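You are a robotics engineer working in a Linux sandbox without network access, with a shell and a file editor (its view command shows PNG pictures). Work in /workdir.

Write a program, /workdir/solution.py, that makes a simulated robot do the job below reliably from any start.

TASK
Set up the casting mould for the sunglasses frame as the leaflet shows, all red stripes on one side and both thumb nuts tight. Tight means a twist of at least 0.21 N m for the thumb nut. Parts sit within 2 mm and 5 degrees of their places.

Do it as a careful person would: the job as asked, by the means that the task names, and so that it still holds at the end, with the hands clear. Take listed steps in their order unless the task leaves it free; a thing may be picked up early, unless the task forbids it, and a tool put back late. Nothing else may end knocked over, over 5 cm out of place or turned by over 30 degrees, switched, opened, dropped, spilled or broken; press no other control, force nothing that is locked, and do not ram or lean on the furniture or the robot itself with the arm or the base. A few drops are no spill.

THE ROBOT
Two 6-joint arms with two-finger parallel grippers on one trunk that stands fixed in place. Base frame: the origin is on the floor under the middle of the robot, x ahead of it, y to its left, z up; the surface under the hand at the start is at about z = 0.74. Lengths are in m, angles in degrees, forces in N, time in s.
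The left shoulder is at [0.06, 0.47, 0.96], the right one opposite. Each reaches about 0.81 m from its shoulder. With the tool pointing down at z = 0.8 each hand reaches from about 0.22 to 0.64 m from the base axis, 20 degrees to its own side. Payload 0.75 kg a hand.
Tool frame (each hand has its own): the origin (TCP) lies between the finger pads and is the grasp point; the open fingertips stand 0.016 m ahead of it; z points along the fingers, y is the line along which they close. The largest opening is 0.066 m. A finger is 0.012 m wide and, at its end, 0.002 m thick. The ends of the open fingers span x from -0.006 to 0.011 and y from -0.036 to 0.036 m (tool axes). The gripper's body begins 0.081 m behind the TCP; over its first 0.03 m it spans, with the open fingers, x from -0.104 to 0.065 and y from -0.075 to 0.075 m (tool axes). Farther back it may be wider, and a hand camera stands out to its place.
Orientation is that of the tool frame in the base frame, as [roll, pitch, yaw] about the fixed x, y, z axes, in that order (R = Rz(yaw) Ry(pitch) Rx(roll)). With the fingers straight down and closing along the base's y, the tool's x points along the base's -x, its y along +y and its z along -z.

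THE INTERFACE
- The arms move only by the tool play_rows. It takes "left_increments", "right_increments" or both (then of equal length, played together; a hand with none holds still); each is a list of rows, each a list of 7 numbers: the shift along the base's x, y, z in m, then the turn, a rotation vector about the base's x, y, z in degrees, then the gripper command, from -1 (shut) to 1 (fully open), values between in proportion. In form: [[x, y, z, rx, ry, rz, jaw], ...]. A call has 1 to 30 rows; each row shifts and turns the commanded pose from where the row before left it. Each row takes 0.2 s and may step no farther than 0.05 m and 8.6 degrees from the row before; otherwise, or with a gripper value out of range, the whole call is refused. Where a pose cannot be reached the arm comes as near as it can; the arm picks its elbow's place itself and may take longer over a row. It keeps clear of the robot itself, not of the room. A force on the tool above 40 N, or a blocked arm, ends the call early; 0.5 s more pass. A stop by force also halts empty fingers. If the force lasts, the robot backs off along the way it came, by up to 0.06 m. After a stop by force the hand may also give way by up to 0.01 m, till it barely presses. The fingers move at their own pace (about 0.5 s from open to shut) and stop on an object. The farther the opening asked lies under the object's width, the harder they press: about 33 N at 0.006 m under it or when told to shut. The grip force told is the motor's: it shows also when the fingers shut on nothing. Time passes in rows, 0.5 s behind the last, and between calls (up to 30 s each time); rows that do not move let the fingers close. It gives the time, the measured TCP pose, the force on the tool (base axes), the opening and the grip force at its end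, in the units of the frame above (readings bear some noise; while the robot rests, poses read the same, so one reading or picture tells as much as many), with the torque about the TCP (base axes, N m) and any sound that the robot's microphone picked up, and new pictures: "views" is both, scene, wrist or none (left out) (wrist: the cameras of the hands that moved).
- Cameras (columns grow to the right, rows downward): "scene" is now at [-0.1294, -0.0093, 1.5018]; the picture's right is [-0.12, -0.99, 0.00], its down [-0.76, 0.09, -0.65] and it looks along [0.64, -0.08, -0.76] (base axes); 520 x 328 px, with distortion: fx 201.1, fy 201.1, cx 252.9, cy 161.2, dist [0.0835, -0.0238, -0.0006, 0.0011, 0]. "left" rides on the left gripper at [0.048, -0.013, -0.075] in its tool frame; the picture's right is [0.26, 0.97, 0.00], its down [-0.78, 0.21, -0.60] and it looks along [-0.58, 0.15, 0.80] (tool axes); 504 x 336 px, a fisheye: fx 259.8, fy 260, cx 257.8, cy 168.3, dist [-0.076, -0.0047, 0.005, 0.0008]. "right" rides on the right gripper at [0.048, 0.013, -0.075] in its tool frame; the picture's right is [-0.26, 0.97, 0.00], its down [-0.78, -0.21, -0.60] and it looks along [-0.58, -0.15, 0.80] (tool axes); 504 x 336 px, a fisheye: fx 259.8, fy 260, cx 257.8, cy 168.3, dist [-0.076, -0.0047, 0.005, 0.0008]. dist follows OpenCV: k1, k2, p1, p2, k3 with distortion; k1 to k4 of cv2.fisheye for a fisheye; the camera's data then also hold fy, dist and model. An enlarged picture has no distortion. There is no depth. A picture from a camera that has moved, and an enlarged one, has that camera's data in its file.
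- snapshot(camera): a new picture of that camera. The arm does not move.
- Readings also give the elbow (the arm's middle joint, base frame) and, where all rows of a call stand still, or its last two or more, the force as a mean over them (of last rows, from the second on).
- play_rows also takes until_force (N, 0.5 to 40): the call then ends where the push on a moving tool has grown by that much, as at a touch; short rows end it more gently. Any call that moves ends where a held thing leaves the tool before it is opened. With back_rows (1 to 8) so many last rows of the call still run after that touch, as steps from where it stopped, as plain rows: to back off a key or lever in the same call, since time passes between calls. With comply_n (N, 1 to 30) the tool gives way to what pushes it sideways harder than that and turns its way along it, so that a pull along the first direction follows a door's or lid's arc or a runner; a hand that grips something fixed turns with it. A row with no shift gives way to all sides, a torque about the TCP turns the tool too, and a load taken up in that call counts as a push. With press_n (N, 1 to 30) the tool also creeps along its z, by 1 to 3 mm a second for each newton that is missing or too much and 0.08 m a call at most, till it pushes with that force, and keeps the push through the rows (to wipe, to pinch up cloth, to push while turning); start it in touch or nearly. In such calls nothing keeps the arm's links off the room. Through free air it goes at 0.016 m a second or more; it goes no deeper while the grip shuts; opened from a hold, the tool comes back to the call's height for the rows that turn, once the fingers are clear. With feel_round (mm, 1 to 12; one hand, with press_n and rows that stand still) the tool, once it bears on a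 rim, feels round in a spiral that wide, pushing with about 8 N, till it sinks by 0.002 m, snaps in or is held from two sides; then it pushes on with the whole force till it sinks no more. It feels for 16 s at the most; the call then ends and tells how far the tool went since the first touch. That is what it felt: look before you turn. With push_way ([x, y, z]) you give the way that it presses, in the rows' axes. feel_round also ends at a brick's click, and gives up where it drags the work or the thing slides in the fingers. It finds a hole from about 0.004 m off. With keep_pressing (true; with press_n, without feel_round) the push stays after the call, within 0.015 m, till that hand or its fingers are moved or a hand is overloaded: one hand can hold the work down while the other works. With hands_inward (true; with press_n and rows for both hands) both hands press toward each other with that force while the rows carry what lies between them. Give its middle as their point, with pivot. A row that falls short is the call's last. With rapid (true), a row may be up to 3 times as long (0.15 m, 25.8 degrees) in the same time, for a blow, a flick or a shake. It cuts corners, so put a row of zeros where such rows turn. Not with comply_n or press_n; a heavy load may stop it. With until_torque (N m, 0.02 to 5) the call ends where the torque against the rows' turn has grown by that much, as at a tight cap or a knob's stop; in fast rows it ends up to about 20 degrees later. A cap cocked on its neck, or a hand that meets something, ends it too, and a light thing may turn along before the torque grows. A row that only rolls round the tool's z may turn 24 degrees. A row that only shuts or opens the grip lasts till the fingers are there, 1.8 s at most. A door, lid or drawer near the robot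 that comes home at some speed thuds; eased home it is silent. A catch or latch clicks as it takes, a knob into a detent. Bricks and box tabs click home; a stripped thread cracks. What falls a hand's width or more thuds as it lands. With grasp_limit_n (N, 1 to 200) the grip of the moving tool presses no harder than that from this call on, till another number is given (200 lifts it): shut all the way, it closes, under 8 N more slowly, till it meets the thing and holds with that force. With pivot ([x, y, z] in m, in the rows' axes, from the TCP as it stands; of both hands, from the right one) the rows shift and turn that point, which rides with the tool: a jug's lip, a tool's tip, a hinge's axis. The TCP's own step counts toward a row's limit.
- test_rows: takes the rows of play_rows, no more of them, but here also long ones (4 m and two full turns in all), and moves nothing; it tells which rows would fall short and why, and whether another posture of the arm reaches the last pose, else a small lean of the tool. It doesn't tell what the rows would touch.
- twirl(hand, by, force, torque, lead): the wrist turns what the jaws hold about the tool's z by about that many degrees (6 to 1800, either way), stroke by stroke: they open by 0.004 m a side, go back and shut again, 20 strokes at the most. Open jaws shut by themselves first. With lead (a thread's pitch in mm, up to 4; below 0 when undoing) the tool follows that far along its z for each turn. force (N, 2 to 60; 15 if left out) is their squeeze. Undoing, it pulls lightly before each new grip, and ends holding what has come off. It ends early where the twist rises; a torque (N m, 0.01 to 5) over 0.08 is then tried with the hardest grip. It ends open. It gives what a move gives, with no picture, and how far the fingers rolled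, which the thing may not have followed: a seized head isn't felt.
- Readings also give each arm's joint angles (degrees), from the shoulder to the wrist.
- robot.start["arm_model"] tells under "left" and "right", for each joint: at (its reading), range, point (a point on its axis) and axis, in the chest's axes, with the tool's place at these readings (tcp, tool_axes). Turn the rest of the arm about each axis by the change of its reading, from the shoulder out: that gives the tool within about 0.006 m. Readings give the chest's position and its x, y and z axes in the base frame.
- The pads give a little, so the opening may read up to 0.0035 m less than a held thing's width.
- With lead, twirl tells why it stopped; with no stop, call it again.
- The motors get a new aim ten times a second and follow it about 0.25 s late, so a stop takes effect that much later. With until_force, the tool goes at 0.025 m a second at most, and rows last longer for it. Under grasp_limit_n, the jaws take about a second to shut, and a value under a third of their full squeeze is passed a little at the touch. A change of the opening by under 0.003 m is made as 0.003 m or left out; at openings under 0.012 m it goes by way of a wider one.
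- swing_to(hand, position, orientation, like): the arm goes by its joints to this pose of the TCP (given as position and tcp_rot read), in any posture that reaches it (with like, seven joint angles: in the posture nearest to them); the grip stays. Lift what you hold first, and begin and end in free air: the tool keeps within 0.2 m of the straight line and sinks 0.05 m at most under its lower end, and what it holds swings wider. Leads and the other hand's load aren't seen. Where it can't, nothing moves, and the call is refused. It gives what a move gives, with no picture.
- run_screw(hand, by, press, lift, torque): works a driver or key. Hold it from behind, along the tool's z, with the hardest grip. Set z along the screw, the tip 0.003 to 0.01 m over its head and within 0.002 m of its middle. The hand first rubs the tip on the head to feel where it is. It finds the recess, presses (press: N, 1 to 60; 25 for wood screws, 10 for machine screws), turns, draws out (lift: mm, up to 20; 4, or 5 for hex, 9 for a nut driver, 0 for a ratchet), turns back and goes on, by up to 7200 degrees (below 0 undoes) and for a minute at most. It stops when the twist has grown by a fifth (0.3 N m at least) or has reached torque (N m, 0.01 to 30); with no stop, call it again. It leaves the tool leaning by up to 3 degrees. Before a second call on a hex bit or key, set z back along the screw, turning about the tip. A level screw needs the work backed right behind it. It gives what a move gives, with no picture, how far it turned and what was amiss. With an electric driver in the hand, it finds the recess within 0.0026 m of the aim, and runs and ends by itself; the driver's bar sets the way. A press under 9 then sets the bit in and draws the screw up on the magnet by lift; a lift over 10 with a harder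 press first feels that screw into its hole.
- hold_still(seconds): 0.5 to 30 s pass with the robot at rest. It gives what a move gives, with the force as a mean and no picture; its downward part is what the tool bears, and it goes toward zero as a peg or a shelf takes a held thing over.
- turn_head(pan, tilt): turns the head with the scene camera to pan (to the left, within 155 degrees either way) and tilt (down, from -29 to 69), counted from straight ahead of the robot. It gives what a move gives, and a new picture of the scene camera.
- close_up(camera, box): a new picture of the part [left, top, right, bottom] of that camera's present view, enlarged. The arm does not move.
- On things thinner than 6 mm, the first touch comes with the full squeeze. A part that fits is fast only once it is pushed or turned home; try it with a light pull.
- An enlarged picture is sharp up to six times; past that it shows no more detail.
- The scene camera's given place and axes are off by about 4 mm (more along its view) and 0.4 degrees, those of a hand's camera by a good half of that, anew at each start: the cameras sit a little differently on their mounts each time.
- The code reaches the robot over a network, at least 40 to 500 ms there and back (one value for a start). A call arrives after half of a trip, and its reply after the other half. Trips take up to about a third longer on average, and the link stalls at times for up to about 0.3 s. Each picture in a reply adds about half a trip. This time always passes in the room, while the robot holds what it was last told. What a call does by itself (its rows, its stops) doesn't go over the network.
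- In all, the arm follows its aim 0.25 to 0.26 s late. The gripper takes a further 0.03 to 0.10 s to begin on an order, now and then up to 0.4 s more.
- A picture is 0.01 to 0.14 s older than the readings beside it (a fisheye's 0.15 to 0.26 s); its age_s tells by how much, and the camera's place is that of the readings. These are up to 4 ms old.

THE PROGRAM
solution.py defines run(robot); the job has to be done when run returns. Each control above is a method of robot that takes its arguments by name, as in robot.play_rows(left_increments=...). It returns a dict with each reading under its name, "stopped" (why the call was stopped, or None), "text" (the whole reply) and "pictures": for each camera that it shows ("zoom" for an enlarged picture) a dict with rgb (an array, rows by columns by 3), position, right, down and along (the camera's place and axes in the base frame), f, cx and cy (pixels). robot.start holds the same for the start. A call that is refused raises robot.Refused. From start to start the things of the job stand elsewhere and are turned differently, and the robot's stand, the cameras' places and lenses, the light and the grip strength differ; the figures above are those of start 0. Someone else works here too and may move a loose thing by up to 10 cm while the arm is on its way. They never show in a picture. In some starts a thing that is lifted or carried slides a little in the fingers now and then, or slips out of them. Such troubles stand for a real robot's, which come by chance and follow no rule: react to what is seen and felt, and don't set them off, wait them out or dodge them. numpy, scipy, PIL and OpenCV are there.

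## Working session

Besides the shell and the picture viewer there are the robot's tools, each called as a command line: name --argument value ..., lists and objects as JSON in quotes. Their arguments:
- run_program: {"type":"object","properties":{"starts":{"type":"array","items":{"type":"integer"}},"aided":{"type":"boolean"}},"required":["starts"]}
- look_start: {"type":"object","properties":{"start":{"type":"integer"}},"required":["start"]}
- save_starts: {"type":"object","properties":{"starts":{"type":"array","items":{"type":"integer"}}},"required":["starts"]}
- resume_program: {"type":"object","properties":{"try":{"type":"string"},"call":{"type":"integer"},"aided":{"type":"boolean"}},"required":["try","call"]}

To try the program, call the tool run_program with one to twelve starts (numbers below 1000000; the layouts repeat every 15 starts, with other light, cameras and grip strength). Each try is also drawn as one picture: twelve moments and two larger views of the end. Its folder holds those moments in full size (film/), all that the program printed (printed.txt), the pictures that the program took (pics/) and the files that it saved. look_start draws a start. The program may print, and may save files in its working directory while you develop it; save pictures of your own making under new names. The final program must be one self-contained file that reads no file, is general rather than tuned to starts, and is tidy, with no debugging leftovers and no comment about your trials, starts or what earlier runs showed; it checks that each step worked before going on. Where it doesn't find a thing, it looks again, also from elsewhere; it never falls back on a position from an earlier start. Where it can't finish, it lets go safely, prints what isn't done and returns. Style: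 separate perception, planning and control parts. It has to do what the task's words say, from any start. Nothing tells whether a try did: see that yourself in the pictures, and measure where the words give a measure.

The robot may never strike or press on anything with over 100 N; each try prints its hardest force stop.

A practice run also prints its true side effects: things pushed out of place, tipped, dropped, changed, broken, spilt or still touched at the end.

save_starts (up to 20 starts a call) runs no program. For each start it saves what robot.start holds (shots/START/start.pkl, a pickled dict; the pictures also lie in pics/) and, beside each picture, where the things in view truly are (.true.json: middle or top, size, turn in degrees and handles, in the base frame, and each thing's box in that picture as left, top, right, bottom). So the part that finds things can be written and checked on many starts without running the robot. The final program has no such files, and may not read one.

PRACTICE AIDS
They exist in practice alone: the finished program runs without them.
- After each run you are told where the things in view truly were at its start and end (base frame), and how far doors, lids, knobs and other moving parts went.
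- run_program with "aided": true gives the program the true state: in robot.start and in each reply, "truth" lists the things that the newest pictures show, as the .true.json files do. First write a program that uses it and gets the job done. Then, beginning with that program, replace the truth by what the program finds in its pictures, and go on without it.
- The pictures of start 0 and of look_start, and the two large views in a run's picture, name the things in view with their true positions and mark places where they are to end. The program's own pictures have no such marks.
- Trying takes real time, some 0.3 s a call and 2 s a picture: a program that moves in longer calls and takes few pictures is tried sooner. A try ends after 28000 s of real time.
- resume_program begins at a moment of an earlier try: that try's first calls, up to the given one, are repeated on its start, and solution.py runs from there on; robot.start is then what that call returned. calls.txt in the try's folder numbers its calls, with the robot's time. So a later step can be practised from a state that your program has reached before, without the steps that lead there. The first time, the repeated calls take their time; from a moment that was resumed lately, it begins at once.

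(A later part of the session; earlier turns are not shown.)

run_program --starts '[0,2,4]' --aided true

```text
start 0: the program ran to its end; ended at 148 s after 75 calls; force stops 0; side effects: none; picture: runs/012_start0/film.png
truly, at the start (base frame, m): cavity plate middle [0.435, 0.284, 0.766], turned -105.0 degrees; cover plate middle [0.529, 0.258, 0.765], turned -105.0 degrees; clamp bar middle [0.606, 0.237, 0.763], turned -105.0 degrees; blue lens core middle [0.607, -0.424, 0.763], turned 152.0 degrees; yellow lens core middle [0.407, -0.251, 0.763], turned -90.0 degrees; nose core middle [0.569, -0.207, 0.763], turned 34.0 degrees; hinge insert middle [0.464, -0.223, 0.756], turned -90.0 degrees; guide pin middle [0.464, -0.305, 0.756], turned -90.0 degrees; thick washer middle [0.521, -0.233, 0.761], turned -90.0 degrees; hinge insert middle [0.367, -0.288, 0.751], turned -149.0 degrees; guide pin middle [0.366, -0.247, 0.751], turned -177.0 degrees; thick washer middle [0.521, -0.289, 0.761], turned -90.0 degrees; vent riser middle [0.45, -0.459, 0.762], turned -7.0 degrees; pouring funnel middle [0.587, -0.325, 0.767], turned -90.0 degrees; thumb nut middle [0.547, -0.384, 0.759], turned 96.0 degrees; thumb nut middle [0.45, -0.344, 0.759], turned -130.0 degrees
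truly, at the end (base frame, m): cavity plate middle [0.435, 0.284, 0.766], turned -105.0 degrees; cover plate middle [0.529, 0.258, 0.765], turned -105.0 degrees; clamp bar middle [0.606, 0.237, 0.763], turned -105.0 degrees; blue lens core middle [0.607, -0.424, 0.763], turned 152.0 degrees; yellow lens core middle [0.407, -0.251, 0.763], turned -90.0 degrees; nose core middle [0.569, -0.207, 0.763], turned 34.0 degrees; hinge insert middle [0.464, -0.223, 0.756], turned -90.0 degrees; guide pin middle [0.464, -0.305, 0.756], turned -90.0 degrees; core pin middle [0.529, -0.08, 0.76], turned -89.0 degrees; thick washer middle [0.521, -0.233, 0.761], turned -90.0 degrees; vent riser middle [0.632, -0.25, 0.762], turned -142.0 degrees; core pin middle [0.628, -0.306, 0.754], turned -135.0 degrees; thick washer middle [0.521, -0.289, 0.761], turned -90.0 degrees; vent riser middle [0.45, -0.459, 0.762], turned -7.0 degrees; pouring funnel middle [0.587, -0.325, 0.767], turned -90.0 degrees; thumb nut middle [0.547, -0.384, 0.759], turned 96.0 degrees

start 2: the program ran to its end; ended at 358 s after 134 calls; force stops 0; side effects: none; picture: runs/012_start2/film.png
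truly, at the start (base frame, m): cavity plate middle [0.392, 0.245, 0.766], turned -82.0 degrees; cover plate middle [0.488, 0.258, 0.765], turned -82.0 degrees; clamp bar middle [0.567, 0.27, 0.763], turned -82.0 degrees; blue lens core middle [0.343, -0.399, 0.763], turned 93.0 degrees; yellow lens core middle [0.343, -0.272, 0.763], turned 87.0 degrees; nose core middle [0.537, -0.201, 0.763], turned -86.0 degrees; hinge insert middle [0.34, -0.193, 0.751], turned -75.0 degrees; thick washer middle [0.471, -0.233, 0.761], turned -90.0 degrees; vent riser middle [0.537, -0.247, 0.767], turned -90.0 degrees; hinge insert middle [0.388, -0.191, 0.751], turned 104.0 degrees; guide pin middle [0.458, -0.455, 0.751], turned -149.0 degrees; core pin middle [0.414, -0.428, 0.759], turned -90.0 degrees; thick washer middle [0.471, -0.289, 0.761], turned -90.0 degrees; vent riser middle [0.597, -0.454, 0.746], turned -96.0 degrees; pouring funnel middle [0.537, -0.325, 0.767], turned -90.0 degrees; thumb nut middle [0.547, -0.381, 0.759], turned 4.0 degrees
truly, at the end (base frame, m): cavity plate middle [0.392, 0.245, 0.766], turned -82.0 degrees; cover plate middle [0.488, 0.258, 0.765], turned -82.0 degrees; clamp bar middle [0.567, 0.27, 0.763], turned -82.0 degrees; blue lens core middle [0.343, -0.4, 0.763], turned 93.0 degrees; yellow lens core middle [0.343, -0.272, 0.763], turned 87.0 degrees; nose core middle [0.536, -0.201, 0.763], turned -86.0 degrees; hinge insert middle [0.34, -0.193, 0.751], turned -75.0 degrees; thick washer middle [0.513, -0.139, 0.756], turned -84.0 degrees; vent riser middle [0.537, -0.247, 0.767], turned -90.0 degrees; hinge insert middle [0.388, -0.191, 0.751], turned 104.0 degrees; thick washer middle [0.471, -0.289, 0.761], turned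 -90.0 degrees; vent riser middle [0.597, -0.454, 0.746], turned -96.0 degrees; pouring funnel middle [0.537, -0.325, 0.767], turned -90.0 degrees; thumb nut middle [0.547, -0.381, 0.759], turned 4.0 degrees; thumb nut middle [0.513, -0.139, 0.808], turned -142.0 degrees; bolster plate middle [0.501, -0.043, 0.775], turned -82.0 degrees

start 4: the program ran to its end; ended at 509 s after 236 calls; force stops 0; side effects: mould hinge is still touched; picture: runs/012_start4/film.png
truly, at the start (base frame, m): cavity plate middle [0.385, 0.23, 0.766], turned -79.0 degrees; cover plate middle [0.481, 0.248, 0.765], turned -79.0 degrees; clamp bar middle [0.559, 0.262, 0.763], turned -79.0 degrees; blue lens core middle [0.328, -0.384, 0.763], turned -33.0 degrees; yellow lens core middle [0.328, -0.248, 0.763], turned 110.0 degrees; nose core middle [0.427, -0.344, 0.763], turned -124.0 degrees; hinge insert middle [0.478, -0.454, 0.751], turned -88.0 degrees; guide pin middle [0.319, -0.308, 0.751], turned -27.0 degrees; core pin middle [0.409, -0.191, 0.754], turned -17.0 degrees; thick washer middle [0.471, -0.233, 0.761], turned -90.0 degrees; hinge insert middle [0.514, -0.19, 0.751], turned -13.0 degrees; core pin middle [0.347, -0.456, 0.754], turned -44.0 degrees; thick washer middle [0.471, -0.289, 0.761], turned -90.0 degrees; vent riser middle [0.597, -0.338, 0.746], turned -90.0 degrees; pouring funnel middle [0.537, -0.325, 0.767], turned -90.0 degrees; thumb nut middle [0.426, -0.266, 0.759], turned -29.0 degrees
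truly, at the end (base frame, m): cavity plate middle [0.479, -0.045, 0.761], turned -90.0 degrees; cover plate middle [0.481, 0.248, 0.765], turned -79.0 degrees; clamp bar middle [0.559, 0.262, 0.763], turned -79.0 degrees; blue lens core middle [0.479, -0.011, 0.769], turned -90.0 degrees; yellow lens core middle [0.479, -0.079, 0.769], turned -90.0 degrees; nose core middle [0.427, -0.344, 0.763], turned -124.0 degrees; hinge insert middle [0.479, -0.455, 0.791], turned -88.0 degrees; guide pin middle [0.319, -0.308, 0.751], turned -27.0 degrees; core pin middle [0.479, -0.08, 0.76], turned -146.0 degrees; thick washer middle [0.471, -0.233, 0.761], turned -90.0 degrees; vent riser middle [0.537, -0.247, 0.767], turned -90.0 degrees; hinge insert middle [0.514, -0.19, 0.751], turned -13.0 degrees; guide pin middle [0.578, -0.458, 0.751], turned 40.0 degrees; core pin middle [0.48, -0.01, 0.76], turned -169.0 degrees; thick washer middle [0.471, -0.289, 0.761], turned -90.0 degrees; vent riser middle [0.597, -0.338, 0.746], turned -90.0 degrees
```

```bash
cd /workdir && wc -l src/*.py exp/*.py dev/*.py
```

```text
   197 src/a_base.py
   128 src/b_solid.py
   140 src/c_parts.py
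   224 src/d_vision.py
   133 src/f_plan.py
   122 src/g_control.py
   119 src/h_job.py
    84 exp/common.py
    25 exp/x.py
    62 dev/ba.py
    19 dev/c1.py
    10 dev/c2.py
    30 dev/c3.py
    21 dev/c4.py
     9 dev/c5.py
    68 dev/fit.py
    17 dev/g1.py
     5 dev/g10.py
    23 dev/g11.py
    13 dev/g2.py
    18 dev/g3.py
    32 dev/g4.py
     7 dev/g5.py
    34 dev/g6.py
    10 dev/g7.py
    30 dev/g8.py
     4 dev/g9.py
    50 dev/h.py
    12 dev/hints.py
    30 dev/kin.py
    38 dev/ld.py
  1063 dev/lib.py
    22 dev/p1.py
    29 dev/rec.py
    64 dev/sb.py
    57 dev/solid.py
    34 dev/t1.py
    37 dev/t2.py
    14 dev/t3.py
    10 dev/t4.py
    18 dev/t5.py
    29 dev/t6.py
  3091 total
```

```bash
cd /workdir && for s in 0 2 4; do echo "=== $s"; wc runs/012_start$s/notes.txt; ls runs/012_start$s | head -50; done
```

```text
=== 0
  39  692 4062 runs/012_start0/notes.txt
calls.txt
dbg_0046_take.jpg
dbg_0055_check_hold.jpg
dbg_0060_check_hold.jpg
dbg_0060_insert.jpg
dbg_0075_do_step.jpg
film
film.png
log.pk
notes.txt
pics
printed.txt
solution.py
=== 2
  82 1544 9962 runs/012_start2/notes.txt
calls.txt
dbg_0048_take.jpg
dbg_0056_check_hold.jpg
dbg_0061_check_hold.jpg
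dbg_0061_insert.jpg
dbg_0080_do_step.jpg
dbg_0083_take.jpg
dbg_0091_check_hold.jpg
dbg_0096_check_hold.jpg
dbg_0096_insert.jpg
dbg_0106_nut.jpg
dbg_0109_nut.jpg
dbg_0112_nut.jpg
dbg_0115_nut.jpg
dbg_0118_nut.jpg
film
film.png
log.pk
notes.txt
pics
printed.txt
solution.py
=== 4
  174  3370 20135 runs/012_start4/notes.txt
calls.txt
dbg_0048_take.jpg
dbg_0057_check_hold.jpg
dbg_0063_check_hold.jpg
dbg_0063_insert.jpg
dbg_0078_do_step.jpg
dbg_0082_take.jpg
dbg_0090_check_hold.jpg
dbg_0095_check_hold.jpg
dbg_0095_insert.jpg
dbg_0110_do_step.jpg
dbg_0115_take.jpg
dbg_0124_check_hold.jpg
dbg_0129_check_hold.jpg
dbg_0129_insert.jpg
dbg_0160_do_step.jpg
dbg_0164_take.jpg
dbg_0172_check_hold.jpg
dbg_0177_check_hold.jpg
dbg_0177_insert.jpg
dbg_0192_do_step.jpg
dbg_0196_take.jpg
dbg_0204_check_hold.jpg
dbg_0210_check_hold.jpg
dbg_0210_insert.jpg
dbg_0225_do_step.jpg
dbg_0228_take.jpg
dbg_0236_check_hold.jpg
film
film.png
log.pk
notes.txt
pics
printed.txt
solution.py
```

```bash
cd /workdir && cat src/a_base.py src/b_solid.py
```

```text
"""Sets up the casting mould for the sunglasses frame, in the order of its leaflet.

The file has five parts: geometry and models, perception, planning, control and the job.
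Poses are 4 x 4 matrices in the base frame, in metres. Shapes are drawn in millimetres.
"""
import itertools

import cv2
import numpy as np
from scipy import ndimage
from scipy.optimize import least_squares
from scipy.spatial import ConvexHull
from scipy.spatial.transform import Rotation

MM = 1e-3
DEG = np.pi / 180
TABLE = 0.74
UP = np.array([0.0, 0.0, 1.0])
SIDES = ("right", "left")
OPEN = 0.066


class Trouble(Exception):
    """A step did not work as planned."""


# ======================================================================================
# Geometry and models
# ======================================================================================

def unit(v):
    return v / (np.linalg.norm(v, axis=-1, keepdims=True) + 1e-12)


def rot_x(a):
    c, s = np.cos(a), np.sin(a)
    return np.array([[1, 0, 0], [0, c, -s], [0, s, c]])


def rot_y(a):
    c, s = np.cos(a), np.sin(a)
    return np.array([[c, 0, s], [0, 1, 0], [-s, 0, c]])


def rot_z(a):
    c, s = np.cos(a), np.sin(a)
    return np.array([[c, -s, 0], [s, c, 0], [0, 0, 1]])


def rotation(vector):
    return cv2.Rodrigues(np.asarray(vector, float))[0]


def rotation_vector(matrix):
    return Rotation.from_matrix(matrix).as_rotvec()


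def frame(axes=None, place=(0, 0, 0)):
    pose = np.eye(4)
    if axes is not None:
        pose[:3, :3] = axes
    pose[:3, 3] = place
    return pose


def flat_frame(x, y, z, yaw):
    return frame(rot_z(yaw), (x, y, z))


def inverse(pose):
    return frame(pose[:3, :3].T, -pose[:3, :3].T @ pose[:3, 3])


def apply(pose, points):
    return points @ pose[:3, :3].T + pose[:3, 3]


def shifted(pose, shift):
    pose = pose.copy()
    pose[..., :3, 3] += shift
    return pose


def raised(pose, height):
    return shifted(pose, UP * height)


def from_twist(twist):
    return frame(rotation(twist[3:]), twist[:3])


def to_twist(pose):
    return np.r_[pose[:3, 3], rotation_vector(pose[:3, :3])]


def yaw_of(pose):
    return np.arctan2(pose[1, 0], pose[0, 0])


def wrapped(angle):
    return (angle + np.pi) % (2 * np.pi) - np.pi


def tool_axes(heading, lean, spin):
    """Fingers down, leaning their tips towards the heading, rolled about their own axis."""
    return rot_z(heading) @ rot_y(-lean) @ np.diag([-1.0, 1, -1]) @ rot_z(spin)


def between(start, goal, step):
    """Poses on the straight way from one to the other, the first left out."""
    shift, turn = goal[:3, 3] - start[:3, 3], rotation_vector(goal[:3, :3] @ start[:3, :3].T)
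    count = int(max(np.linalg.norm(shift), 0.1 * np.linalg.norm(turn)) / step) + 1
    return [frame(rotation(turn * share) @ start[:3, :3], start[:3, 3] + shift * share)
            for share in np.linspace(0, 1, count + 1)[1:]]


def camera_frame(picture):
    u, _, v = np.linalg.svd(np.stack([picture["right"], picture["down"], picture["along"]], 1))
    return frame(u @ v, picture["position"])


class ArmModel:
    """Kinematics of one arm, with the errors of its joint readings and of its camera mount."""

    UPPER, FORE, HAND = np.array([0.06, 0, 0.3]), 0.3, 0.2
    HAND_TO_TOOL = np.array([[0, 0, 1.0], [0, 1, 0], [-1, 0, 0]])
    LOW = np.array([-165, -95, 26, -165, 12, -166]) * DEG
    HIGH = np.array([165, 67, 168, 165, 119, 166]) * DEG

    def __init__(self, side, start):
        self.side = side
        self.shoulder = np.array([0.06, 0.47 if side == "left" else -0.47, 0.96])
        tool = frame(np.array(start["arm_model"][side]["tool_axes"]).T, start[side + "_position"])
        tool[:3, :3] = rotation(rotation_vector(tool[:3, :3]))
        self.given_mount = inverse(tool) @ camera_frame(start["pictures"][side])
        self.errors = np.zeros(12)

    @property
    def mount(self):
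        return self.given_mount @ from_twist(self.errors[6:])

    def chain(self, q):
        """A point on each joint's axis, the axes, and the tool's pose."""
        upper = rot_z(q[0]) @ rot_y(q[1])
        elbow = self.shoulder + upper @ self.UPPER
        fore = upper @ rot_y(q[2] - np.pi / 2) @ rot_x(q[3])
        wrist = elbow + self.FORE * fore[:, 0]
        hand = fore @ rot_y(q[4]) @ rot_x(q[5])
        points = np.array([self.shoulder, self.shoulder, elbow, wrist, wrist, wrist])
        axes = np.array([UP, upper[:, 1], upper[:, 1], fore[:, 0], fore[:, 1], hand[:, 0]])
        return points, axes, frame(hand @ self.HAND_TO_TOOL, wrist + self.HAND * hand[:, 0])

    def forward(self, q):
        return self.chain(q)[2]

    def backward(self, pose):
        """Joint angles for a pose or a stack of them; beyond its reach the arm is taken as stretched out."""
        x, y, z = np.moveaxis(pose[..., :3, 3] - self.HAND * pose[..., :3, 2] - self.shoulder, -1, 0)
        upper, bend = np.linalg.norm(self.UPPER), np.arctan2(self.UPPER[0], self.UPPER[2])
        span = np.clip(np.sqrt(x * x + y * y + z * z), 0.01, upper + self.FORE - 1e-9)
        at_shoulder = np.arccos((upper ** 2 + span ** 2 - self.FORE ** 2) / (2 * upper * span))
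        at_elbow = np.arccos((upper ** 2 + self.FORE ** 2 - span ** 2) / (2 * upper * self.FORE))
        q0 = np.arctan2(y, x)
        q1 = np.pi / 2 - np.arctan2(z, np.hypot(x, y)) - at_shoulder - bend
        q2 = np.pi - at_elbow + bend
        c, s, level, drop = np.cos(q0), np.sin(q0), np.sin(q1 + q2), -np.cos(q1 + q2)
        fore = np.array([[c * level, s * level, -drop], [-s, c, 0 * c], [c * drop, s * drop, level]])
        m = np.moveaxis(fore, (0, 1), (-2, -1)) @ pose[..., :3, :3] @ self.HAND_TO_TOOL.T
        return np.stack([q0, q1, q2, np.arctan2(m[..., 1, 0], -m[..., 2, 0]), np.arccos(np.clip(m[..., 0, 0], -1, 1)),
                         np.arctan2(m[..., 0, 1], m[..., 0, 2])], -1)

    def load(self, q):
        """The torque of the arm's own weight on each joint."""
        points, axes, tool = self.chain(q)
        shoulder, elbow, wrist = points[1:4]
        weights = ((7.7, shoulder + 0.68 * (elbow - shoulder)), (7.2, elbow + 0.63 * (wrist - elbow)),
                   (8.0, wrist + 0.105 * tool[:3, 2]))
        borne = np.array([[1, 1, 0, 0, 0, 0], [1, 1, 1, 0, 0, 0], [1, 1, 1, 1, 1, 1]])
        return sum(on * weight * (np.cross(UP, place - points) * axes).sum(1)
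                   for on, (weight, place) in zip(borne, weights))

    def true_pose(self, q):
        return self.forward(q + self.errors[:6])

    def joints_for(self, pose):
        """The readings at which the tool truly has this pose."""
        return self.backward(pose) - self.errors[:6]

    def leeway(self, q):
        """How far inside their limits the joints are."""
        return np.minimum(q - self.LOW, self.HIGH - q)

    def reaches(self, pose):
        return self.leeway(self.joints_for(pose)).min(-1) > 0

    def joints_at(self, picture):
        return self.backward(camera_frame(picture) @ inverse(self.given_mount))


def circle(radius, x=0, y=0, corners=32):
    angles = (np.arange(corners) + 0.5) * 2 * np.pi / corners
    radius = radius * (1 + (np.pi / corners) ** 2 / 4)
    return np.c_[x + radius * np.cos(angles), y + radius * np.sin(angles)]


def rounded(outline, radius):
    """An anticlockwise convex outline with its corners rounded off."""
    core = grown(np.asarray(outline, float), -radius)
    way = np.roll(core, -1, 0) - core
    after = np.arctan2(-way[:, 0], way[:, 1])
    before = np.roll(after, 1)
    angles = before[:, None] + wrapped(after - before)[:, None] * np.linspace(0, 1, 5)
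    return (core[:, None] + radius * np.dstack([np.cos(angles), np.sin(angles)])).reshape(-1, 2)


def box(length, width, radius=0, x=0, y=0):
    outline = np.array([[1, 1], [-1, 1], [-1, -1], [1, -1]]) * [length / 2, width / 2] + [x, y]
    return rounded(outline, radius) if radius else outline


def grown(outline, by):
    way = unit(np.roll(outline, -1, 0) - outline)
    after = np.c_[way[:, 1], -way[:, 0]]
    before = np.roll(after, 1, 0)
    return outline + by * (after + before) / (1 + (after * before).sum(1))[:, None]


class Solid:
    """A shape made of convex pieces, with sample points on its edges and on its faces."""

    def __init__(self, spacing):
        self.spacing = spacing
        self.pieces, self.edge_sets = [], []

    def add_edges(self, a, b, face_a, face_b, ring):
        steps = np.linalg.norm(b - a, axis=1) / self.spacing
        counts = np.diff(np.round(np.r_[0, np.cumsum(steps)])) if ring else np.round(steps)
        counts = self.counts_for(counts.astype(int))
        edge = np.repeat(np.arange(len(a)), counts)
        rank = np.arange(len(edge)) - (np.cumsum(counts) - counts)[edge]
        points = a[edge] + (b - a)[edge] * ((rank + 0.5) / counts[edge])[:, None]
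        self.edge_sets.append((points * MM, unit(b - a)[edge], face_a[edge], face_b[edge]))

    def counts_for(self, counts):
        return counts

    def loft(self, rings, hollow=False, stands=False):
        """A piece through outlines at rising heights, or the mouth of a hole."""
        a = np.array([np.c_[outline, np.full(len(outline), z)] for outline, z in rings])
        b = np.roll(a, -1, 1)
        walls = unit(np.cross((b - a)[:-1] + (b - a)[1:], a[1:] - a[:-1])) * (-1 if hollow else 1)
        top = np.tile(UP, (1, a.shape[1], 1))
        faces = np.concatenate([top if stands else -top, walls, top])
        for k in range(hollow, len(a)):
            self.add_edges(a[k], b[k], faces[k], faces[k + 1], True)
        if not hollow:
            for k, wall in enumerate(walls):
                self.add_edges(a[k], a[k + 1], np.roll(wall, 1, 0), wall, False)
            self.pieces.append(a.reshape(-1, 3) * MM)
        return self

    def prism(self, outline, low, high, top=0, bottom=0):
        rings = [(grown(outline, -bottom), low)] if bottom else []
        rings += [(outline, low + bottom), (outline, high - top)]
        return self.loft(rings + ([(grown(outline, -top), high)] if top else []))

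    def turned(self, profile, x=0, y=0, stands=False):
        return self.loft([(circle(radius, x, y), z) for radius, z in profile], stands=stands)

    def hole(self, outline, z, chamfer=0):
        rings = [(outline, z - chamfer - 1), (outline, z - chamfer)]
        return self.loft(rings + ([(grown(outline, chamfer), z)] if chamfer else []), hollow=True)

    def plate(self, outline, low, high):
        """A piece through an outline in the x-z plane."""
        self.pieces.append(np.array([(x, y, z) for x, z in outline for y in (low, high)]) * MM)
        return self

    def mark(self, points):
        """A painted outline on a flat face."""
        facing = np.tile(unit(np.cross(points[1] - points[0], points[2] - points[1])), (len(points), 1))
        self.add_edges(points, np.roll(points, -1, 0), facing, facing / 2, True)
        return self

    def finish(self):
        self.points, self.ways, self.face_a, self.face_b = map(np.concatenate, zip(*self.edge_sets))
        self.sharp = (self.face_a * self.face_b).sum(1) < 0.87
        hulls = [ConvexHull(piece) for piece in self.pieces]
        self.planes = [np.unique(hull.equations.round(6), axis=0) for hull in hulls]
        self.corners = np.concatenate([piece[hull.vertices] for piece, hull in zip(self.pieces, hulls)])
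        self.middle = (self.corners.min(0) + self.corners.max(0)) / 2
        self.radius = np.linalg.norm(self.corners - self.middle, axis=1).max()
        self.boxes = np.array([(piece.min(0), piece.max(0)) for piece in self.pieces])
        self.cloud = self.points[np.unique(np.round(self.points / (1.5 * MM)), axis=0, return_index=True)[1]]
        return self

    def seen_edges(self, eye):
        """Which edge points show from this place: the outline and the sharp edges."""
        view = eye - self.points
        a, b = (self.face_a * view).sum(1) > 0, (self.face_b * view).sum(1) > 0
        seen = np.flatnonzero((a ^ b) | (a & b & self.sharp))
        return seen[~self.hides(self.points[seen], eye)] if len(self.pieces) > 1 else seen

    def hides(self, points, eye, margin=-0.25 * MM):
        """Which of the points lie behind the shape, grown by the margin."""
        hidden = np.zeros(len(points), bool)
        rays = unit(points - eye)
        offset = self.middle - eye
        near = np.flatnonzero(offset @ offset - (rays @ offset) ** 2 < (self.radius + 2 * abs(margin)) ** 2)
        for planes in self.planes if len(near) else ():
            at_point = points[near] @ planes[:, :3].T + planes[:, 3] - margin
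            drop = at_point - (planes[:, :3] @ eye + planes[:, 3] - margin)
            crossing = at_point / np.where(np.abs(drop) < 1e-12, -1e-12, drop)
            enter = np.where(drop >= 1e-12, crossing, 0).max(1).clip(0)
            leave = np.where(drop < 1e-12, crossing, 1).min(1).clip(max=1)
            hidden[near] |= enter < leave
        return hidden

    def distance(self, points, limit):
        """A lower bound of the points' distance from the shape, up to the limit; below zero inside it."""
        for planes, (low, high) in zip(self.planes, self.boxes):
            near = points[((points > low - max(limit, 0)) & (points < high + max(limit, 0))).all(1)]
            if len(near):
                limit = min(limit, (near @ planes[:, :3].T + planes[:, 3]).max(1).min())
        return limit
```

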